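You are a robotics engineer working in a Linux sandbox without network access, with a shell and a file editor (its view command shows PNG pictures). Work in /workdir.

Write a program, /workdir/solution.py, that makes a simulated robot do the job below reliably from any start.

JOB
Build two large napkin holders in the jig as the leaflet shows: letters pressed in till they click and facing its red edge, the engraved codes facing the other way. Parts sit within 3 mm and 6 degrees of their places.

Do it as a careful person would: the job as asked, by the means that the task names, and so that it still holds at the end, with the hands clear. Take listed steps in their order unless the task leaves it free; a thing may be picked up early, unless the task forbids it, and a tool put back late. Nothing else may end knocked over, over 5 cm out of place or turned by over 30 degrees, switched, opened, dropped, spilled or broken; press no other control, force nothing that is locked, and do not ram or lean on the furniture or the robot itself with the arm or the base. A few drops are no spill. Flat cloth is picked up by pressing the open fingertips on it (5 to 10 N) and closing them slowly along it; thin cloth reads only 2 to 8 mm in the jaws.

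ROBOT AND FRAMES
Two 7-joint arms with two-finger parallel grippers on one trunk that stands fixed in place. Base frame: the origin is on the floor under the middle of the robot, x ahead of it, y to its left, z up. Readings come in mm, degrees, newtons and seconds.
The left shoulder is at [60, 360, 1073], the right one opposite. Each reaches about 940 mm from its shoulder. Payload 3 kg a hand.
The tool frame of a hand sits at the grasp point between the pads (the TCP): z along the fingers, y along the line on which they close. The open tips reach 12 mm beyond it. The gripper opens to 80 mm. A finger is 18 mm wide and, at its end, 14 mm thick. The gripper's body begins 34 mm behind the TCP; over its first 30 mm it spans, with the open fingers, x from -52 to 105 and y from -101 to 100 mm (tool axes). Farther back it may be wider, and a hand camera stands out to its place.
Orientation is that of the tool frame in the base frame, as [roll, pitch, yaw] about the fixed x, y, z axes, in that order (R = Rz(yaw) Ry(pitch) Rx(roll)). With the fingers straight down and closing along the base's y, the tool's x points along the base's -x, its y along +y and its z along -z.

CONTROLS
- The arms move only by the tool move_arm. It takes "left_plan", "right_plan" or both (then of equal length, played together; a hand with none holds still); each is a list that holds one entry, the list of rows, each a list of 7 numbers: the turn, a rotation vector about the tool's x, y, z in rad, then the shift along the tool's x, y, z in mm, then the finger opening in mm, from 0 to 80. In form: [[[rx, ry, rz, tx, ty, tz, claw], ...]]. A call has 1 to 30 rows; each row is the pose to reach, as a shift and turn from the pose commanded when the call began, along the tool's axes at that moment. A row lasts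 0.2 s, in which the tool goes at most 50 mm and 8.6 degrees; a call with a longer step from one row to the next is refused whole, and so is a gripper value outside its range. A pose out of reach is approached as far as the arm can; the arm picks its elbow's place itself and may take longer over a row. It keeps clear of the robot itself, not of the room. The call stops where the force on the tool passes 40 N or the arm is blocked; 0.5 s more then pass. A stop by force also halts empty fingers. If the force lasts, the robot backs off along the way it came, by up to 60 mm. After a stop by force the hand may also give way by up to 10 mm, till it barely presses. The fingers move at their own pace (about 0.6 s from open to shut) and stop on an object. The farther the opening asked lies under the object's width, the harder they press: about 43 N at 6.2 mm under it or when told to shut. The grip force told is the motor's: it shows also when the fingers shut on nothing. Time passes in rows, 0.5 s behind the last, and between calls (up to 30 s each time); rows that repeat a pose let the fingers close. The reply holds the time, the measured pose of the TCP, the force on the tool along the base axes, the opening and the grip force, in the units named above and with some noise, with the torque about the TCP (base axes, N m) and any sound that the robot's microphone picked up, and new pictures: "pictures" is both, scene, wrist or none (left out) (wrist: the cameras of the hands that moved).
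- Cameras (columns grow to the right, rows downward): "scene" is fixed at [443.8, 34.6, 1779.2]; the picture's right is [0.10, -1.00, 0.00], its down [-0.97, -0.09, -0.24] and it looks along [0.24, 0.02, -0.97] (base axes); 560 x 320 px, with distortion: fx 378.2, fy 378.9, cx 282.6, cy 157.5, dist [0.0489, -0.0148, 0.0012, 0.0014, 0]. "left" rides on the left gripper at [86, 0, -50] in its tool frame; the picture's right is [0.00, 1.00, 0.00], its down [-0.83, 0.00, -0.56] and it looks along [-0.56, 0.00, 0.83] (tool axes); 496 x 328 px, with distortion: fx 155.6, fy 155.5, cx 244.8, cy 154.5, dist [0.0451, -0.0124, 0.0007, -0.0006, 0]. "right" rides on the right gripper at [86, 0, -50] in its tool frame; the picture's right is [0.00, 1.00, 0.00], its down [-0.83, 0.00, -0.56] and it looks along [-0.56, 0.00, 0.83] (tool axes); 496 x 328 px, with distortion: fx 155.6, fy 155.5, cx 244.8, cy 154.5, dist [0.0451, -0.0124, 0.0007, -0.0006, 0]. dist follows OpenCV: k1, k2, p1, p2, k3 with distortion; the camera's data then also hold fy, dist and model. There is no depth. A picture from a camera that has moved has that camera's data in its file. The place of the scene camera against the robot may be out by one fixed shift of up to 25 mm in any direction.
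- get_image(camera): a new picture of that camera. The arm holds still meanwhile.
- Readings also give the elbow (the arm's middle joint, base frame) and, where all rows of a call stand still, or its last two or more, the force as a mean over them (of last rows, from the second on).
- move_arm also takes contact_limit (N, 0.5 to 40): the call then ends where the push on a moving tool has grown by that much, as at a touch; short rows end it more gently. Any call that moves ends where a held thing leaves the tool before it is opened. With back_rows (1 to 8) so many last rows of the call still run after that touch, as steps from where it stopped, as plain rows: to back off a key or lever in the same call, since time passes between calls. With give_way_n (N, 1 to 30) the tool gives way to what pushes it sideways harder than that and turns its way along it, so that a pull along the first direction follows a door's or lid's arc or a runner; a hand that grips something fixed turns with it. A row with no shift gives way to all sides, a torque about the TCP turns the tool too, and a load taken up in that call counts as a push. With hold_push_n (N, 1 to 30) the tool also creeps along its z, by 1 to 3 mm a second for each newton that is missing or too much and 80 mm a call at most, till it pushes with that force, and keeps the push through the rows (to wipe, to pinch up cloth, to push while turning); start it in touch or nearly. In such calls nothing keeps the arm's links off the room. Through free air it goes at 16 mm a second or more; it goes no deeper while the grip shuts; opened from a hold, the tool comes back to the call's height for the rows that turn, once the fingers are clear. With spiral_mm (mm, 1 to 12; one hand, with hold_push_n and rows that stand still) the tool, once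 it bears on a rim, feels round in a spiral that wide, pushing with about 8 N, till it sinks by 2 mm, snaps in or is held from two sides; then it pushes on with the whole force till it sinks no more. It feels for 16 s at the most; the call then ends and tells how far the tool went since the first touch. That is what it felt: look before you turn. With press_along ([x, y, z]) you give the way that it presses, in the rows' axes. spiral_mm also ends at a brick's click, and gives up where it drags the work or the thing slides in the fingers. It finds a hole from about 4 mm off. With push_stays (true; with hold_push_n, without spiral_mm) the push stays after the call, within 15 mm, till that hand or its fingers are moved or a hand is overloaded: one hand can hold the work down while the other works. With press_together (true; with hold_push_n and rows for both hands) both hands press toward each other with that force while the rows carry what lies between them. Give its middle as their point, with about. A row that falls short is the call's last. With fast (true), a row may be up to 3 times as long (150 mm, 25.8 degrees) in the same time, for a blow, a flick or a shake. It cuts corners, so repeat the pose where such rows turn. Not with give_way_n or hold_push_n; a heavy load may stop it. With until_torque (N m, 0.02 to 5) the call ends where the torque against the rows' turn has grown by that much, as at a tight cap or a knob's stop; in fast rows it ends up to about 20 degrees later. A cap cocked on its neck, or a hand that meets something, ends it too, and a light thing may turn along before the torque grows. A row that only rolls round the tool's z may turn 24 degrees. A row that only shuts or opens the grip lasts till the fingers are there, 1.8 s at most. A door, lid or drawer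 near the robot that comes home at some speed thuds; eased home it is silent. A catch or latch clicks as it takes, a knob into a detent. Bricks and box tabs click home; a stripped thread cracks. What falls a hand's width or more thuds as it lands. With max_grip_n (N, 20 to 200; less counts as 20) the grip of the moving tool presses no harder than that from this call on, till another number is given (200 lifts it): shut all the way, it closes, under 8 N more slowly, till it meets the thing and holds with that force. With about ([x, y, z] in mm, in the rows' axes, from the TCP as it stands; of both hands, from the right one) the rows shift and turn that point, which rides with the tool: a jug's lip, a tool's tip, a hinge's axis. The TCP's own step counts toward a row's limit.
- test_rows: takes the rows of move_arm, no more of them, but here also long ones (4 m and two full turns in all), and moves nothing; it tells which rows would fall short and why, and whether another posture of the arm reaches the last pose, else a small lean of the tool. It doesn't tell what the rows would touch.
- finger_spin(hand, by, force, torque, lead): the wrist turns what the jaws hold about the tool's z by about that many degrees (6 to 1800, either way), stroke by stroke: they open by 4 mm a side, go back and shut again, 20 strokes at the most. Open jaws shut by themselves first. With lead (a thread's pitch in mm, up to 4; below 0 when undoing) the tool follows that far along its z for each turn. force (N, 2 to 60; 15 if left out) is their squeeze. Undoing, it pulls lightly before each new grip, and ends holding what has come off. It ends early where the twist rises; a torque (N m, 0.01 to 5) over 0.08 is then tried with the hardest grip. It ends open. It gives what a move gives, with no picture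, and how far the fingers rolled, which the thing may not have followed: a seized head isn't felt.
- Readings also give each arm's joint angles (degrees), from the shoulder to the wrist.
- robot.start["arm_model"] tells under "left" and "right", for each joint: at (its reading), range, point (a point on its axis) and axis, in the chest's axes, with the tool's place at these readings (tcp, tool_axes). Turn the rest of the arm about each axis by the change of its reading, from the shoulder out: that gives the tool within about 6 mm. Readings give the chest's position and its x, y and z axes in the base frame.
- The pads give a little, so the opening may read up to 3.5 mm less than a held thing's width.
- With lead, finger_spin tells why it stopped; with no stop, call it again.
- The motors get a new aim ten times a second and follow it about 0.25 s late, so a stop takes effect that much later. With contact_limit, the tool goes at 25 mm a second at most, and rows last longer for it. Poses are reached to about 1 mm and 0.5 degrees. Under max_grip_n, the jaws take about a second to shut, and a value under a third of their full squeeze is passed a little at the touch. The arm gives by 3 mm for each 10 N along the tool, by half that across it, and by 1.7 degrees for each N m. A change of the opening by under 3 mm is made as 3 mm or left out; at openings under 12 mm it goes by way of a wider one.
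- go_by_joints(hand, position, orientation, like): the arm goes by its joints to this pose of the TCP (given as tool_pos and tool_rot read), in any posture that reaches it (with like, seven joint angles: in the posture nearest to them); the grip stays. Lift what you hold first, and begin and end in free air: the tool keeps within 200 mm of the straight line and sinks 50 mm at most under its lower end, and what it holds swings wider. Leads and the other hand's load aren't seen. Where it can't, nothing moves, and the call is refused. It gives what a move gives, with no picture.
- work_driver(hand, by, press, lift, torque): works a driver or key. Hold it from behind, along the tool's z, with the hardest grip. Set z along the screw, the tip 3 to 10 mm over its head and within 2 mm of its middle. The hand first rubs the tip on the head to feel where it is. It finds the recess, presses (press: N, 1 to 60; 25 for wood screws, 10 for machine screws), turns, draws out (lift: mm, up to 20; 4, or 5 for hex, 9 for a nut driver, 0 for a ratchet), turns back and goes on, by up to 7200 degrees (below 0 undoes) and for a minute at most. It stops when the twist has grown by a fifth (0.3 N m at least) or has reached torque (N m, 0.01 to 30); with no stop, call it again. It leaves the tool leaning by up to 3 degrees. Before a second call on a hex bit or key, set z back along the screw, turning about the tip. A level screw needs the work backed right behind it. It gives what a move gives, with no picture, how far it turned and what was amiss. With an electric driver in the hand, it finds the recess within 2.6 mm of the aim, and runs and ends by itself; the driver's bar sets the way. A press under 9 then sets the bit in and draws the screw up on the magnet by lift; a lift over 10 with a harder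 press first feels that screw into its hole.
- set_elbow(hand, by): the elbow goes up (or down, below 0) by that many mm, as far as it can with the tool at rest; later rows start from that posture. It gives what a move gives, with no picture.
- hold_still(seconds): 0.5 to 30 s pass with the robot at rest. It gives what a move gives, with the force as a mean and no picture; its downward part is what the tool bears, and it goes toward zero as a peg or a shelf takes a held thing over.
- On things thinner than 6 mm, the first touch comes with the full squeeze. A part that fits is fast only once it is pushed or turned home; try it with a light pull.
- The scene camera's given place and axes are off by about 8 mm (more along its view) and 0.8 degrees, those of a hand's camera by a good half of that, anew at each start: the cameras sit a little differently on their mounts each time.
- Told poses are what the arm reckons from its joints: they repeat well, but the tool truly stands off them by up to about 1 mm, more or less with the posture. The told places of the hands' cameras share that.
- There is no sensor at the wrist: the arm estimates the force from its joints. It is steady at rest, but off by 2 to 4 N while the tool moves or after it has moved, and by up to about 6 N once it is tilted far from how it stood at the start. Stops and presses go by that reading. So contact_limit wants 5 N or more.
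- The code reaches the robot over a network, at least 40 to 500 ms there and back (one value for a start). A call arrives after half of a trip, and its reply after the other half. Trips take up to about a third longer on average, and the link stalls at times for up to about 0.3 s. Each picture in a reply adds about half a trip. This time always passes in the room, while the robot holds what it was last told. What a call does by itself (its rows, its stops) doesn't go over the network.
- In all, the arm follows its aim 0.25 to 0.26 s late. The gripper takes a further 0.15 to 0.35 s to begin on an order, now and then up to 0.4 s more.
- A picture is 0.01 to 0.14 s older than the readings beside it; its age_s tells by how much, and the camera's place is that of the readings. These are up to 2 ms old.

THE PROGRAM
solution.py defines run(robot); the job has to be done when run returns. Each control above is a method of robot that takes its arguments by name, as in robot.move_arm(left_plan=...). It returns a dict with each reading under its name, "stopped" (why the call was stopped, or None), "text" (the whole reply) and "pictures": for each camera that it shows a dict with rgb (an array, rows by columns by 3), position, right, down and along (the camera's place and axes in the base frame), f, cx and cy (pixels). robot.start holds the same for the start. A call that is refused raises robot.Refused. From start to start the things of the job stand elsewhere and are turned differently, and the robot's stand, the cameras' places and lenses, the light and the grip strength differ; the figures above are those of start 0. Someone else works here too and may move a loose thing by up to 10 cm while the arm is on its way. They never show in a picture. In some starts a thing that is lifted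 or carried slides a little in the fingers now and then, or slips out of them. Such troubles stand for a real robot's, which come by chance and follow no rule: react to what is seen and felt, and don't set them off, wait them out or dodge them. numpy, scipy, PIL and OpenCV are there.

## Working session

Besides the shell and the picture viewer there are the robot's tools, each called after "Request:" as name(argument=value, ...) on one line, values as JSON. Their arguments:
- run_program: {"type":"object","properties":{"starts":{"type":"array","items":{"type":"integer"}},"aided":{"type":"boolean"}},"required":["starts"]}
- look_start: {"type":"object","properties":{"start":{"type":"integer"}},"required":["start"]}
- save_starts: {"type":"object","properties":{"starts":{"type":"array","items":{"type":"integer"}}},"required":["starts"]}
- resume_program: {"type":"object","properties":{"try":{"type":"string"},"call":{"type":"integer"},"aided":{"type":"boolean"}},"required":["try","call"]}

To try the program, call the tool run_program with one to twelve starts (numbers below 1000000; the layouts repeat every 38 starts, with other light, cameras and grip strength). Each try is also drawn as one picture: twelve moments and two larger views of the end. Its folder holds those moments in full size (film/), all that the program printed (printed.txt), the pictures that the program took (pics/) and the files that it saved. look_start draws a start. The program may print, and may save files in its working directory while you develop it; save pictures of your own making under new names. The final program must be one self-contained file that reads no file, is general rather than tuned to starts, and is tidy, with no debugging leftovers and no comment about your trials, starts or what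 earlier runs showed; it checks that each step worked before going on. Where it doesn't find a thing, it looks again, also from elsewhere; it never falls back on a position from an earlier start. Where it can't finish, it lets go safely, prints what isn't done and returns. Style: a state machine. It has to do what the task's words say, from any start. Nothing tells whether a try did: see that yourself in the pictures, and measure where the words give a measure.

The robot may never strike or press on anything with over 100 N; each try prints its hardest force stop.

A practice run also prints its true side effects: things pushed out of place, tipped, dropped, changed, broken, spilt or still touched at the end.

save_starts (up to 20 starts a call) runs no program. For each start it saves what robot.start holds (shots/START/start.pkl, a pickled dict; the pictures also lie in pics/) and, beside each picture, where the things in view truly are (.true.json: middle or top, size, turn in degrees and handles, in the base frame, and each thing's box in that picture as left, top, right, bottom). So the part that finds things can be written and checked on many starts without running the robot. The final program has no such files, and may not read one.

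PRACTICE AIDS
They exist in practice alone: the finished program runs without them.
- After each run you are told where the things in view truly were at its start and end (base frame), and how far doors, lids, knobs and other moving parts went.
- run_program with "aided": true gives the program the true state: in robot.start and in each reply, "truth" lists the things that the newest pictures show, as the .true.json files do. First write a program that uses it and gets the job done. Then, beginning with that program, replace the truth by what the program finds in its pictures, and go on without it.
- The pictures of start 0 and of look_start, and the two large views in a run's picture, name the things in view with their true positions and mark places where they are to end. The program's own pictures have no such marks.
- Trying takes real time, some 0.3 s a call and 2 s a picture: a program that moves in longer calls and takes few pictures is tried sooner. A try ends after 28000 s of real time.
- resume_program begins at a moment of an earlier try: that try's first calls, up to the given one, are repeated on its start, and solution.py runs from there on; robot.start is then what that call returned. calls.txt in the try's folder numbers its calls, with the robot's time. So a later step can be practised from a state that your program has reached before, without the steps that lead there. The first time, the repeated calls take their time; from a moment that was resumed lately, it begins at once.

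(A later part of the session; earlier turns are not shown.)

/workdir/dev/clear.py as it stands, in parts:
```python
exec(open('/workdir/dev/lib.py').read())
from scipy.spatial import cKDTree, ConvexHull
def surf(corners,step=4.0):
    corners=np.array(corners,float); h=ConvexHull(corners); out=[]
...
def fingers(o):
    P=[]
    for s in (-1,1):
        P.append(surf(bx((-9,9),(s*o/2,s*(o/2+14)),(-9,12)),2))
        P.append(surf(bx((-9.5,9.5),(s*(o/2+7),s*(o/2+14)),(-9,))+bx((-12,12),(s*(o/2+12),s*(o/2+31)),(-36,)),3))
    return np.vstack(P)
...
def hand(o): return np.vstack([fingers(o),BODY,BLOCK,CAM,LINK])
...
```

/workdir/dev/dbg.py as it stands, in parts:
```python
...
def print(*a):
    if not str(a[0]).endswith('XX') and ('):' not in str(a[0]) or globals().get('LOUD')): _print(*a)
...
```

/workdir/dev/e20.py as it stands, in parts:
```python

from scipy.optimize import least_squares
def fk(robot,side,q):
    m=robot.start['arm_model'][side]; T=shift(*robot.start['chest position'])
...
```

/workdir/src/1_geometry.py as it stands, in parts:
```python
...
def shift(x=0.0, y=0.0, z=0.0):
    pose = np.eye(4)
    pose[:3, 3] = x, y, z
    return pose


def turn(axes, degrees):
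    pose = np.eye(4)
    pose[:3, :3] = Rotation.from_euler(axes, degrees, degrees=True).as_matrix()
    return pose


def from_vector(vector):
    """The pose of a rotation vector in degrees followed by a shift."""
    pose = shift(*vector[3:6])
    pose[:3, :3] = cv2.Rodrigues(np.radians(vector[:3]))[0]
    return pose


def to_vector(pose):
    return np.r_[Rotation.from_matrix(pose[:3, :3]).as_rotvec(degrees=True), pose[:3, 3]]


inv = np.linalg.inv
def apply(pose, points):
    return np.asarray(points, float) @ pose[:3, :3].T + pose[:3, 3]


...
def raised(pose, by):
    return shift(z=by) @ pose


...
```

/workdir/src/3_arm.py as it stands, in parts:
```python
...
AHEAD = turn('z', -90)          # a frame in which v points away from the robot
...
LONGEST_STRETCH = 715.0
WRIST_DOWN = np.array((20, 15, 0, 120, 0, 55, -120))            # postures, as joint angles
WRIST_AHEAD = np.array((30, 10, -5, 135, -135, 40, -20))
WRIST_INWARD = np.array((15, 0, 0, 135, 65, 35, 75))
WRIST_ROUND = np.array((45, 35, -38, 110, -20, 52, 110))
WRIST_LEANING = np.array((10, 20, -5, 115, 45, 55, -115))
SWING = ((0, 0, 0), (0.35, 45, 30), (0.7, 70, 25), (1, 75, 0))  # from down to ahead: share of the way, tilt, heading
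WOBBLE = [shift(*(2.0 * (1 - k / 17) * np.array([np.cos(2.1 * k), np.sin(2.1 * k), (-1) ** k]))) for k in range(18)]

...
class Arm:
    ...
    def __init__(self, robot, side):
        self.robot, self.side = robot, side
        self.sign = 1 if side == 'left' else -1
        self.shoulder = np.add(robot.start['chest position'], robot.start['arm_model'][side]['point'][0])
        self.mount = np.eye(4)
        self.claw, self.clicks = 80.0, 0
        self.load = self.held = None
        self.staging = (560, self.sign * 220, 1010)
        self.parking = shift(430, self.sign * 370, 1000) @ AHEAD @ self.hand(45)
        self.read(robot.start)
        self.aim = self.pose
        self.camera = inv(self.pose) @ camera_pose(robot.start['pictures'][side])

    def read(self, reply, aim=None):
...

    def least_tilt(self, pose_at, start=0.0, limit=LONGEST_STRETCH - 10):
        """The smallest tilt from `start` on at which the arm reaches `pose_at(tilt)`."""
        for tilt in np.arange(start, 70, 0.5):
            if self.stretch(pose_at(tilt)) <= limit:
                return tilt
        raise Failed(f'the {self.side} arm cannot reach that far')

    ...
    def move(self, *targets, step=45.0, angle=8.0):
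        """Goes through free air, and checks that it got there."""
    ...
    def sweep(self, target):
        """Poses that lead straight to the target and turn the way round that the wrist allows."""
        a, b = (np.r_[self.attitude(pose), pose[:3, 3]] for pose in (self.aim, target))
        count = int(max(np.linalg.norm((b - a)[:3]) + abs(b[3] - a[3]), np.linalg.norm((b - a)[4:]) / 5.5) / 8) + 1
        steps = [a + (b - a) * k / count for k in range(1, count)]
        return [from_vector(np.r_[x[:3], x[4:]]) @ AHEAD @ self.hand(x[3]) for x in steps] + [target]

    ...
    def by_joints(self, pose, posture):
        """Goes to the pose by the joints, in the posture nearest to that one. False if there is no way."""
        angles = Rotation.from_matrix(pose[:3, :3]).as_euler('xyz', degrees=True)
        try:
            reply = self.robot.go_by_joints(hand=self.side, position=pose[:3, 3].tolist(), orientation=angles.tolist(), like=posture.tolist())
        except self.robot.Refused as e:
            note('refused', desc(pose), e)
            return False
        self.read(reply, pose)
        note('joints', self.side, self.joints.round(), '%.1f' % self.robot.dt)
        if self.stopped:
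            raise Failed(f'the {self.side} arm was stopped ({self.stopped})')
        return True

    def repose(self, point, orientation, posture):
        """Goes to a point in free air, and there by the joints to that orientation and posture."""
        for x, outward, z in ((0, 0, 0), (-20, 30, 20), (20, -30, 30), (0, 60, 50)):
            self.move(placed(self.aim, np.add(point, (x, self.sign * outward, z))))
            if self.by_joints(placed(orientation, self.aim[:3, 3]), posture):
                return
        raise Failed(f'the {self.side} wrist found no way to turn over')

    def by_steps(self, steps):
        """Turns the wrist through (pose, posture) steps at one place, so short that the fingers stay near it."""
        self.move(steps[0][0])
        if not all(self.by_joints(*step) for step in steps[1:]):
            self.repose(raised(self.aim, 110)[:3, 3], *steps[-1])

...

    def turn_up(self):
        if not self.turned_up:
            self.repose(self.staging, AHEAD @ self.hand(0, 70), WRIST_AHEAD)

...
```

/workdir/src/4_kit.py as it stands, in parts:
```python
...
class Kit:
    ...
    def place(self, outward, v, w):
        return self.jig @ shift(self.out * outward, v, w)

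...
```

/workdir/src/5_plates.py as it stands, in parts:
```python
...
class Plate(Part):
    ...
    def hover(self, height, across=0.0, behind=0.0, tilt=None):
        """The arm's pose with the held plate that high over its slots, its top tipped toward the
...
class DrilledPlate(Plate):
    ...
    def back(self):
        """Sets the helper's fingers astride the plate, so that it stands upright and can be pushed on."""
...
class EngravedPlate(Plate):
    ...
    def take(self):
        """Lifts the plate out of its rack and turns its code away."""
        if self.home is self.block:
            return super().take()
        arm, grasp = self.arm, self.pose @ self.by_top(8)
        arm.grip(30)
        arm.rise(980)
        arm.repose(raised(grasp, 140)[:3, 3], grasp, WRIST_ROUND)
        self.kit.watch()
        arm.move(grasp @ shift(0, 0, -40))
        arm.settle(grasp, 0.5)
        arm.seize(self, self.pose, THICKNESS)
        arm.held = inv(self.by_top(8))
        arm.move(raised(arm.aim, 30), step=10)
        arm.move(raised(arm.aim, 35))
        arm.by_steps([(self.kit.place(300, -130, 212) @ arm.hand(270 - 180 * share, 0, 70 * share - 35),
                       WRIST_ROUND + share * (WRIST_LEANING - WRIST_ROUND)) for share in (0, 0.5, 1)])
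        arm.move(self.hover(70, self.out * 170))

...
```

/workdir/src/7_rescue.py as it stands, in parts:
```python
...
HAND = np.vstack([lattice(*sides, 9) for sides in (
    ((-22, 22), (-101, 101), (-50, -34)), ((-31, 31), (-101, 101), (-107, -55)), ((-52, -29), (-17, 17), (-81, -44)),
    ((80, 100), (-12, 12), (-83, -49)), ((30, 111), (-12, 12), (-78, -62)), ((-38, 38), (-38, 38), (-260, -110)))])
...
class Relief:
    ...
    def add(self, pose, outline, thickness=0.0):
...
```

View /workdir/runs/070_start13/film.png

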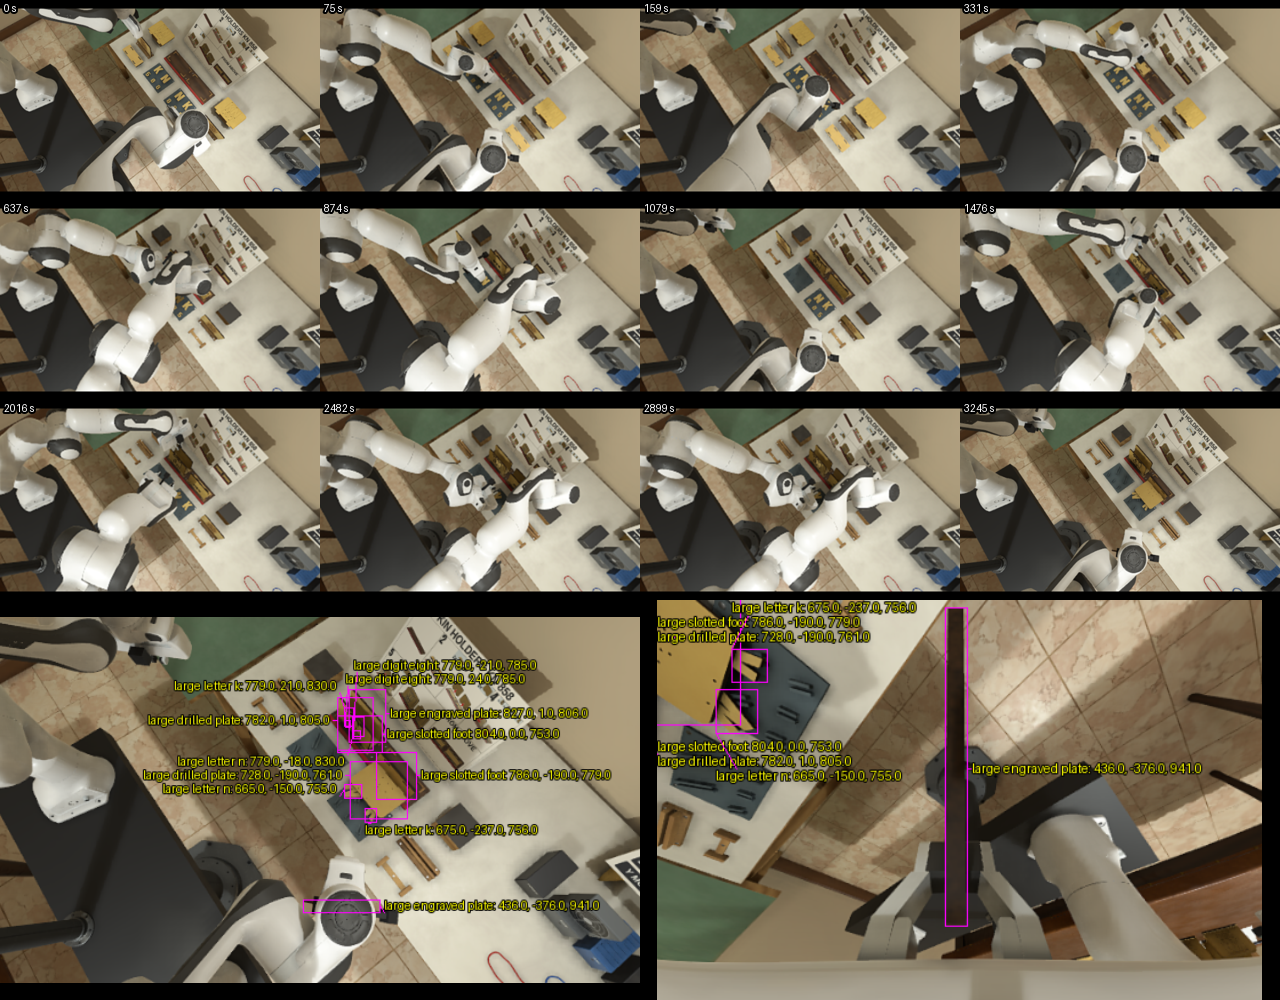

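```bash
cd /workdir; cat > dev/a6.py <<'E'
import re,sys,glob
for d in sorted(glob.glob(f'/workdir/runs/{sys.argv[1]}*')):
    if len(sys.argv)>3 and d.split('start')[1] not in sys.argv[3:]: continue
    print('##',d[-8:])
    on=False;line='';k=0
    for l in list(open(d+'/notes.txt'))+['] ==']:
        if '] ' not in l: continue
        t=l.split('] ',1)[1].strip()
        if t.startswith('=='):
            if line and k<5: print(line[:250]); k+=1
            line=''; on=sys.argv[2] in t and 'INSTALL' in t
            if on: line=t[11]+' '
        if not on: continue
        n=re.findall(r'-?\d+\.\d*',t)
        if t.startswith(('front','rear','plate','held')): line+=t[:1]+'(%s) '%' '.join('%.1f'%float(x) for x in n[:7])
        if t.startswith('insert'): line+='i%.0f '%float(n[3])
E
python3 dev/a6.py 070 engraved 4 11 13 26
```

```text
## _start11
l f(-1.6 0.1 -1.9 0.1 -0.6 -0.3 0.7) r(-4.7 0.0 1.4 0.1 0.2 -0.5 0.1) i15 i14 i13 i12 i11 i11 i11 i11 i12 
l f(-0.5 0.4 -1.6 0.0 -0.6 -0.1 0.7) r(0.2 0.0 0.6 0.1 0.1 11.8 0.2) i8 i8 i10 i8 i8 i7 i7 i9 i9 i7 i9 i8 i8 i7 i6 i10 i10 i6 i7 i9 i9 
l f(0.5 -2.4 -0.2 1.1 -0.4 0.1 0.7) r(7.2 1.2 0.8 0.0 0.1 9.5 0.1) i8 i8 i9 i8 i8 i7 i7 i9 i10 i7 i9 i8 i9 i5 i3 i9 i9 i7 i10 i7 i7 
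l f(0.1 0.6 -1.9 0.8 -0.4 -0.1 0.8) r(-3.7 0.1 0.1 -0.0 0.0 -2.1 0.1) i8 i8 i8 i8 i8 i8 i8 i8 i8 i8 i8 i8 i8 i8 i8 i8 i8 i8 i8 i9 i9 
l f(0.2 0.3 -2.5 0.6 -0.4 -0.0 0.8) r(-3.2 0.2 0.1 -0.0 0.0 -1.4 0.0) i10 i10 i10 i10 i10 i10 i9 i10 i10 i9 i10 i10 i10 i10 i9 i9 i10 i10 i10 i10 i10 
## _start13
l f(-1.5 0.4 -1.1 1.1 -0.6 -0.1 0.7) r(-0.4 -0.0 0.3 0.0 0.0 -0.8 0.2) i8 i0 r(0.5 0.8 0.2 0.1 -0.0 0.0 0.7) 
r f(0.0 -0.4 0.7 -0.1 0.7 -0.2 0.7) r(1.4 0.0 -1.6 -0.0 0.2 0.1 0.4) i9 i9 i9 i9 i8 i9 i9 i9 i8 
r f(0.1 -0.5 0.7 0.0 0.5 -0.2 0.7) r(1.3 -0.0 -0.3 0.0 0.0 -0.6 0.2) i9 i9 i9 i9 i9 i9 i9 i9 i8 i9 i8 i8 i8 i9 i9 i8 i9 i9 i9 i9 i9 
r f(-0.8 0.0 1.1 0.0 0.3 -0.2 0.7) r(-0.6 -0.1 -2.3 -0.1 0.3 0.1 0.4) i8 i9 i8 i8 i8 i9 i9 i8 i9 i9 i8 i8 i8 i8 i9 i8 i8 i8 i8 i8 i9 
r f(-0.9 -0.1 1.4 -0.1 0.4 -0.3 0.7) r(0.7 0.0 -0.0 0.0 -0.0 0.7 0.3) i9 i9 i9 i9 i9 i9 i9 i10 i9 i9 i8 i9 i9 i9 i9 i9 i9 i9 i9 i9 i9 
## _start26
l f(-1.3 0.5 -0.1 3.0 -0.8 0.3 0.7) r(-2.0 -0.0 -0.0 -0.0 -0.0 -0.6 0.1) i10 i10 i10 i10 i9 i10 i8 i10 i10 
l f(-1.8 0.2 2.9 3.4 -0.7 0.6 0.7) r(-0.5 -0.0 0.6 0.0 0.1 -0.7 0.3) i11 i11 i11 i11 i10 i11 i9 i11 i10 i11 i11 i11 i2 r(-0.5 1.6 0.4 0.4 0.1 0.2 0.7) 
r f(1.3 -0.2 0.1 -0.3 0.1 -0.1 0.8) r(-2.0 -0.1 -2.2 -0.1 0.3 -1.6 0.3) i9 i0 r(-0.9 -0.1 -1.2 -1.8 0.1 -0.2 0.8) 
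## 0_start4
l f(-0.4 1.8 -1.0 0.0 -1.2 0.1 0.8) r(0.1 -0.0 -0.8 -0.0 -0.1 0.0 0.6) i-0 r(-0.1 1.6 -0.3 -0.7 -0.0 -0.1 0.8) 
r f(-0.2 0.5 0.3 -0.0 1.1 -0.3 0.8) r(-2.4 -0.1 -1.7 -0.0 0.2 0.5 0.6) i9 i9 i9 i9 i9 i8 i9 i8 i9 
r f(-0.6 0.7 0.3 0.1 1.2 -0.4 0.8) r(0.5 -0.1 -0.4 -0.0 0.0 0.5 0.5) i9 i9 i9 i9 i9 i9 i9 i9 i9 i9 i9 i8 i9 i9 i9 i9 i9 i9 i9 i8 i9 
r f(-0.9 0.6 0.1 -0.2 1.0 -0.5 0.8) r(-0.0 -0.2 -1.0 -0.0 0.1 0.2 0.4) i9 i9 i9 i9 i9 i9 i9 i9 i9 i9 i9 i8 i9 i9 i9 i9 i9 i9 i9 i9 i9 
r f(-1.3 0.7 0.3 -0.3 1.1 -0.5 0.8) r(-1.0 -0.1 -0.6 -0.0 0.1 0.2 0.5) i9 i9 i9 i9 i9 i9 i9 i9 i9 i10 i9 i9 i9 i9 i9 i9 i9 i9 i9 i8 i9 
```

```bash
cd /workdir; cat > dev/ed.py <<'E'
def sub(f,a,b):
    f='/workdir/src/'+[x for x in __import__('os').listdir('/workdir/src') if x.startswith(str(f))][0] if isinstance(f,int) else f
    s=open(f).read(); assert s.count(a)==1,(f,a[:60],s.count(a)); open(f,'w').write(s.replace(a,b))
def between(f,a,z,b):
    """replace from a up to (not including) z"""
    f='/workdir/src/'+[x for x in __import__('os').listdir('/workdir/src') if x.startswith(str(f))][0]
    s=open(f).read(); assert s.count(a)==1,(f,a[:60],s.count(a)); i=s.index(a); j=s.index(z,i+len(a)) if z else len(s); open(f,'w').write(s[:i]+b+s[j:])
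E
python3 - <<'E'
exec(open('/workdir/dev/ed.py').read())
sub(1,"from scipy.spatial import cKDTree\n","from scipy.optimize import least_squares\n")
between(3,"WRIST_DOWN =","WOBBLE","""WRIST_DOWN = np.array((20, 15, 0, 120, 0, 55, -120))            # postures, as joint angles
WRIST_AHEAD = np.array((30, 25, -5, 125, -135, 45, -20))
WRIST_INWARD = np.array((15, 0, 0, 135, 65, 35, 75))
WRIST_ROUND = np.array((45, 35, -38, 110, -20, 52, 110))
WRIST_LEANING = np.array((10, 20, -5, 115, 45, 55, -115))
SWING = ((0, 0, 0), (65, -35, 35), (50, 0, 55), (30, 0, 72), (0, 0, 75))     # from down to ahead: heading, yaw, tilt
""")
sub(3,"""        self.shoulder = np.add(robot.start['chest position'], robot.start['arm_model'][side]['point'][0])
""","""        self.chest, self.model = shift(*robot.start['chest position']), robot.start['arm_model'][side]
        self.shoulder = apply(self.chest, self.model['point'][0])
""")
sub(3,'''    def least_tilt(self''','''    def forward(self, joints):
        """The tool's pose at these joint angles."""
        pose, tool = self.chest, shift(*self.model['tcp'])
        tool[:3, :3] = np.transpose(self.model['tool_axes'])
        for point, axis, angle in zip(np.array(self.model['point']), np.array(self.model['axis']), joints - self.model['at']):
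            pose = pose @ shift(*point) @ from_vector(np.r_[axis * angle, 0, 0, 0]) @ shift(*-point)
        return pose @ tool

    def solve_joints(self, pose, posture):
        """The joint angles nearest to the posture that give the pose."""
        low, high = np.transpose(self.model['range']) + ((2,), (-2,))
        return least_squares(lambda q: np.r_[to_vector(inv(pose) @ self.forward(q)) * (3, 3, 3, 1, 1, 1), 0.003 * (q - posture)],
                             np.clip(posture, low + 1, high - 1), bounds=(low, high), max_nfev=60).x

    def least_tilt(self''')
sub(3,"orientation=angles.tolist(), like=posture.tolist())","orientation=angles.tolist(),\n                                            like=self.solve_joints(pose, posture).tolist())")
between(3,"    def by_steps(","    def turn_up(",'''    def by_steps(self, poses, posture):
        """Turns the wrist through poses at one place to a posture, in steps so short that the fingers stay near it."""
        self.move(*self.sweep(poses[0]))
        postures = np.linspace(self.joints, posture, len(poses))
        if not all(self.by_joints(pose, posture) for pose, posture in zip(poses[1:], postures[1:])):
            self.repose(raised(self.aim, 110)[:3, 3], poses[-1], posture)

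    def swing(self, place, up):
        """Turns the fingers from down to ahead, or back."""
        poses = [place @ turn('z', self.sign * outward) @ self.hand(yaw, tilt) for outward, yaw, tilt in SWING]
        self.by_steps(poses if up else poses[::-1], WRIST_AHEAD if up else WRIST_DOWN - (0, 0, 0, 0, 0, 0, 45))

''')
between(5,"        arm.by_steps(","        arm.move(self.hover(70, self.out * 170))","""        arm.by_steps([self.kit.place(300, -130, 212) @ arm.hand(180 + 90 * way, 0, -35 * way) for way in (1, 0, -1)], WRIST_LEANING)
""")
E
cat > dev/a7.py <<'E'
exec(open('/workdir/dev/clear.py').read())
np.set_printoptions(precision=0,suppress=True,linewidth=200)
H=np.vstack([HAND[::3],fingers(30)[::9]])
import time
for F,cy in [(505,105),(505,-105),(655,55),(655,-55),(605,-105),(605,105),(555,5)]:
    jig=shift(F+200.5,cy,748)@AHEAD; place=jig@shift(-100,-150,62); arm=L
    poses=[place @ turn('z', arm.sign * outward) @ arm.hand(yaw, tilt) for outward, yaw, tilt in SWING]
    for up,q0 in ((1,(20,30,0,110,0,50,-160)),(1,(-2,30,14,122,-20,20,-150)),(0,(38,45,-8,115,-145,75,-10))):
        P=poses if up else poses[::-1]; t0=time.time()
        q=arm.solve_joints(P[0],np.array(q0,float)); Q=[q]+[arm.solve_joints(p,l) for p,l in zip(P[1:],np.linspace(q,WRIST_AHEAD if up else WRIST_DOWN-(0,0,0,0,0,0,45),5)[1:])]
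        T=[arm.forward(a+(b-a)*t) for a,b in zip(Q,Q[1:]) for t in np.linspace(0,1,7)]
        tcp=np.array([apply(inv(place),t[:3,3]) for t in T]); pts=np.vstack([apply(inv(jig)@t,H) for t in T]); low=pts[pts[:,2]<118]
        print(F,cy,up,Q[2],Q[-1],'tcp',tcp.min(0),tcp.max(0),'low',low.min(0),low.max(0)[:2],'%.2f'%(time.time()-t0))
E
python3 dev/a7.py
```

```text
505 105 1 [ 36.  28.  -6. 130. -82.  52. -28.] [  31.   27.   -5.  145. -153.   67.   -2.] tcp [ -8. -12.  -8.] [6. 8. 3.] low [-201. -409.   25.] [ 61. -50.] 0.48
505 105 1 [ 26.  28.   5. 130. -85.  56. -28.] [  31.   27.   -5.  145. -153.   67.   -2.] tcp [ -6. -14.  -9.] [5. 8. 4.] low [-201. -409.   25.] [ 62. -50.] 0.40
505 105 0 [ 38.  28.  -8. 130. -81.  51. -28.] [  19.   23.   -1.  133.    1.   24. -163.] tcp [ -7. -12.  -8.] [6. 7. 4.] low [-201. -409.   25.] [ 62. -50.] 0.42
505 -105 1 [ 51.  43.  -2. 102. -60.  66. -39.] [  44.   37.    3.  123. -128.   63.  -18.] tcp [ -6. -11. -10.] [ 4. 10.  4.] low [-201. -409.   25.] [ 62. -50.] 0.47
505 -105 1 [ 43.  43.   7. 101. -65.  70. -37.] [  44.   37.    3.  123. -128.   63.  -18.] tcp [ -5. -10. -11.] [ 2. 10.  5.] low [-201. -409.   25.] [ 62. -50.] 0.49
505 -105 0 [ 48.  43.   1. 101. -62.  68. -38.] [  36.   34.    1.  112.   -1.   34. -143.] tcp [ -6. -12. -10.] [ 4. 10.  5.] low [-201. -409.   25.] [ 62. -50.] 0.38
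655 55 1 [ 34.  45.  -8.  99. -71.  52. -46.] [  27.   41.   -5.  114. -152.   51.   -9.] tcp [-7. -7. -8.] [0. 8. 5.] low [-201. -409.   25.] [ 62. -50.] 0.28
655 55 1 [ 26.  45.   2.  98. -77.  56. -45.] [  27.   41.   -5.  114. -152.   51.   -9.] tcp [ -5.  -8. -10.] [1. 8. 5.] low [-201. -409.   25.] [ 62. -50.] 0.44
655 55 0 [ 31.  45.  -4.  98. -73.  54. -46.] [  19.   42.   -1.   96.    1.   41. -163.] tcp [-6. -7. -7.] [2. 8. 5.] low [-201. -409.   25.] [ 62. -50.] 0.35
655 -55 1 [ 40.  54.  -4.  82. -63.  62. -52.] [  33.   46.   -2.  104. -139.   50.  -19.] tcp [-6. -7. -9.] [ 2. 10.  6.] low [-201. -409.   25.] [ 62. -50.] 0.25
655 -55 1 [ 34.  54.   4.  82. -69.  65. -50.] [  33.   46.   -2.  104. -139.   50.  -19.] tcp [ -5.  -6. -11.] [ 3. 10.  7.] low [-201. -409.   25.] [ 63. -50.] 0.29
655 -55 0 [ 39.  54.  -3.  82. -64.  62. -51.] [  26.   49.   -0.   84.    0.   47. -154.] tcp [-6. -7. -9.] [ 3. 10.  7.] low [-201. -409.   25.] [ 62. -50.] 0.37
605 -105 1 [ 45.  53.  -3.  84. -60.  66. -49.] [  38.   44.    0.  108. -132.   54.  -21.] tcp [ -6.  -7. -10.] [ 2. 10.  6.] low [-201. -409.   25.] [ 62. -50.] 0.30
605 -105 1 [ 39.  53.   5.  83. -66.  70. -47.] [  38.   44.    0.  108. -132.   54.  -21.] tcp [ -4.  -7. -11.] [ 3. 10.  6.] low [-201. -409.   25.] [ 62. -50.] 0.45
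605 -105 0 [ 44.  53.  -1.  84. -61.  67. -49.] [  31.   46.    0.   90.   -0.   44. -148.] tcp [-6. -8. -9.] [ 3. 10.  6.] low [-201. -409.   25.] [ 62. -50.] 0.42
605 105 1 [ 33.  37.  -8. 113. -79.  49. -38.] [  26.   34.   -6.  128. -157.   57.   -4.] tcp [-8. -7. -8.] [1. 8. 4.] low [-201. -409.   25.] [ 62. -50.] 0.38
605 105 1 [ 23.  37.   2. 113. -83.  54. -37.] [  26.   34.   -6.  128. -157.   57.   -4.] tcp [-6. -9. -9.] [2. 8. 4.] low [-201. -409.   25.] [ 62. -50.] 0.35
605 105 0 [ 29.  37.  -4. 113. -81.  51. -38.] [  16.   34.   -1.  112.    1.   34. -166.] tcp [-7. -8. -7.] [2. 8. 4.] low [-201. -409.   25.] [ 62. -50.] 0.42
555 5 1 [ 42.  38.  -6. 111. -69.  57. -38.] [  35.   34.   -2.  129. -143.   60.  -10.] tcp [ -7. -10.  -9.] [3. 9. 4.] low [-201. -409.   25.] [ 62. -50.] 0.31
555 5 1 [ 33.  38.   4. 111. -74.  61. -37.] [  35.   34.   -2.  129. -143.   60.  -10.] tcp [ -5. -11. -10.] [3. 9. 5.] low [-201. -409.   25.] [ 62. -50.] 0.34
555 5 0 [ 39.  38.  -1. 111. -71.  59. -37.] [  26.   32.   -0.  115.    0.   33. -155.] tcp [ -6. -11.  -8.] [4. 9. 5.] low [-201. -409.   25.] [ 62. -50.] 0.34
```

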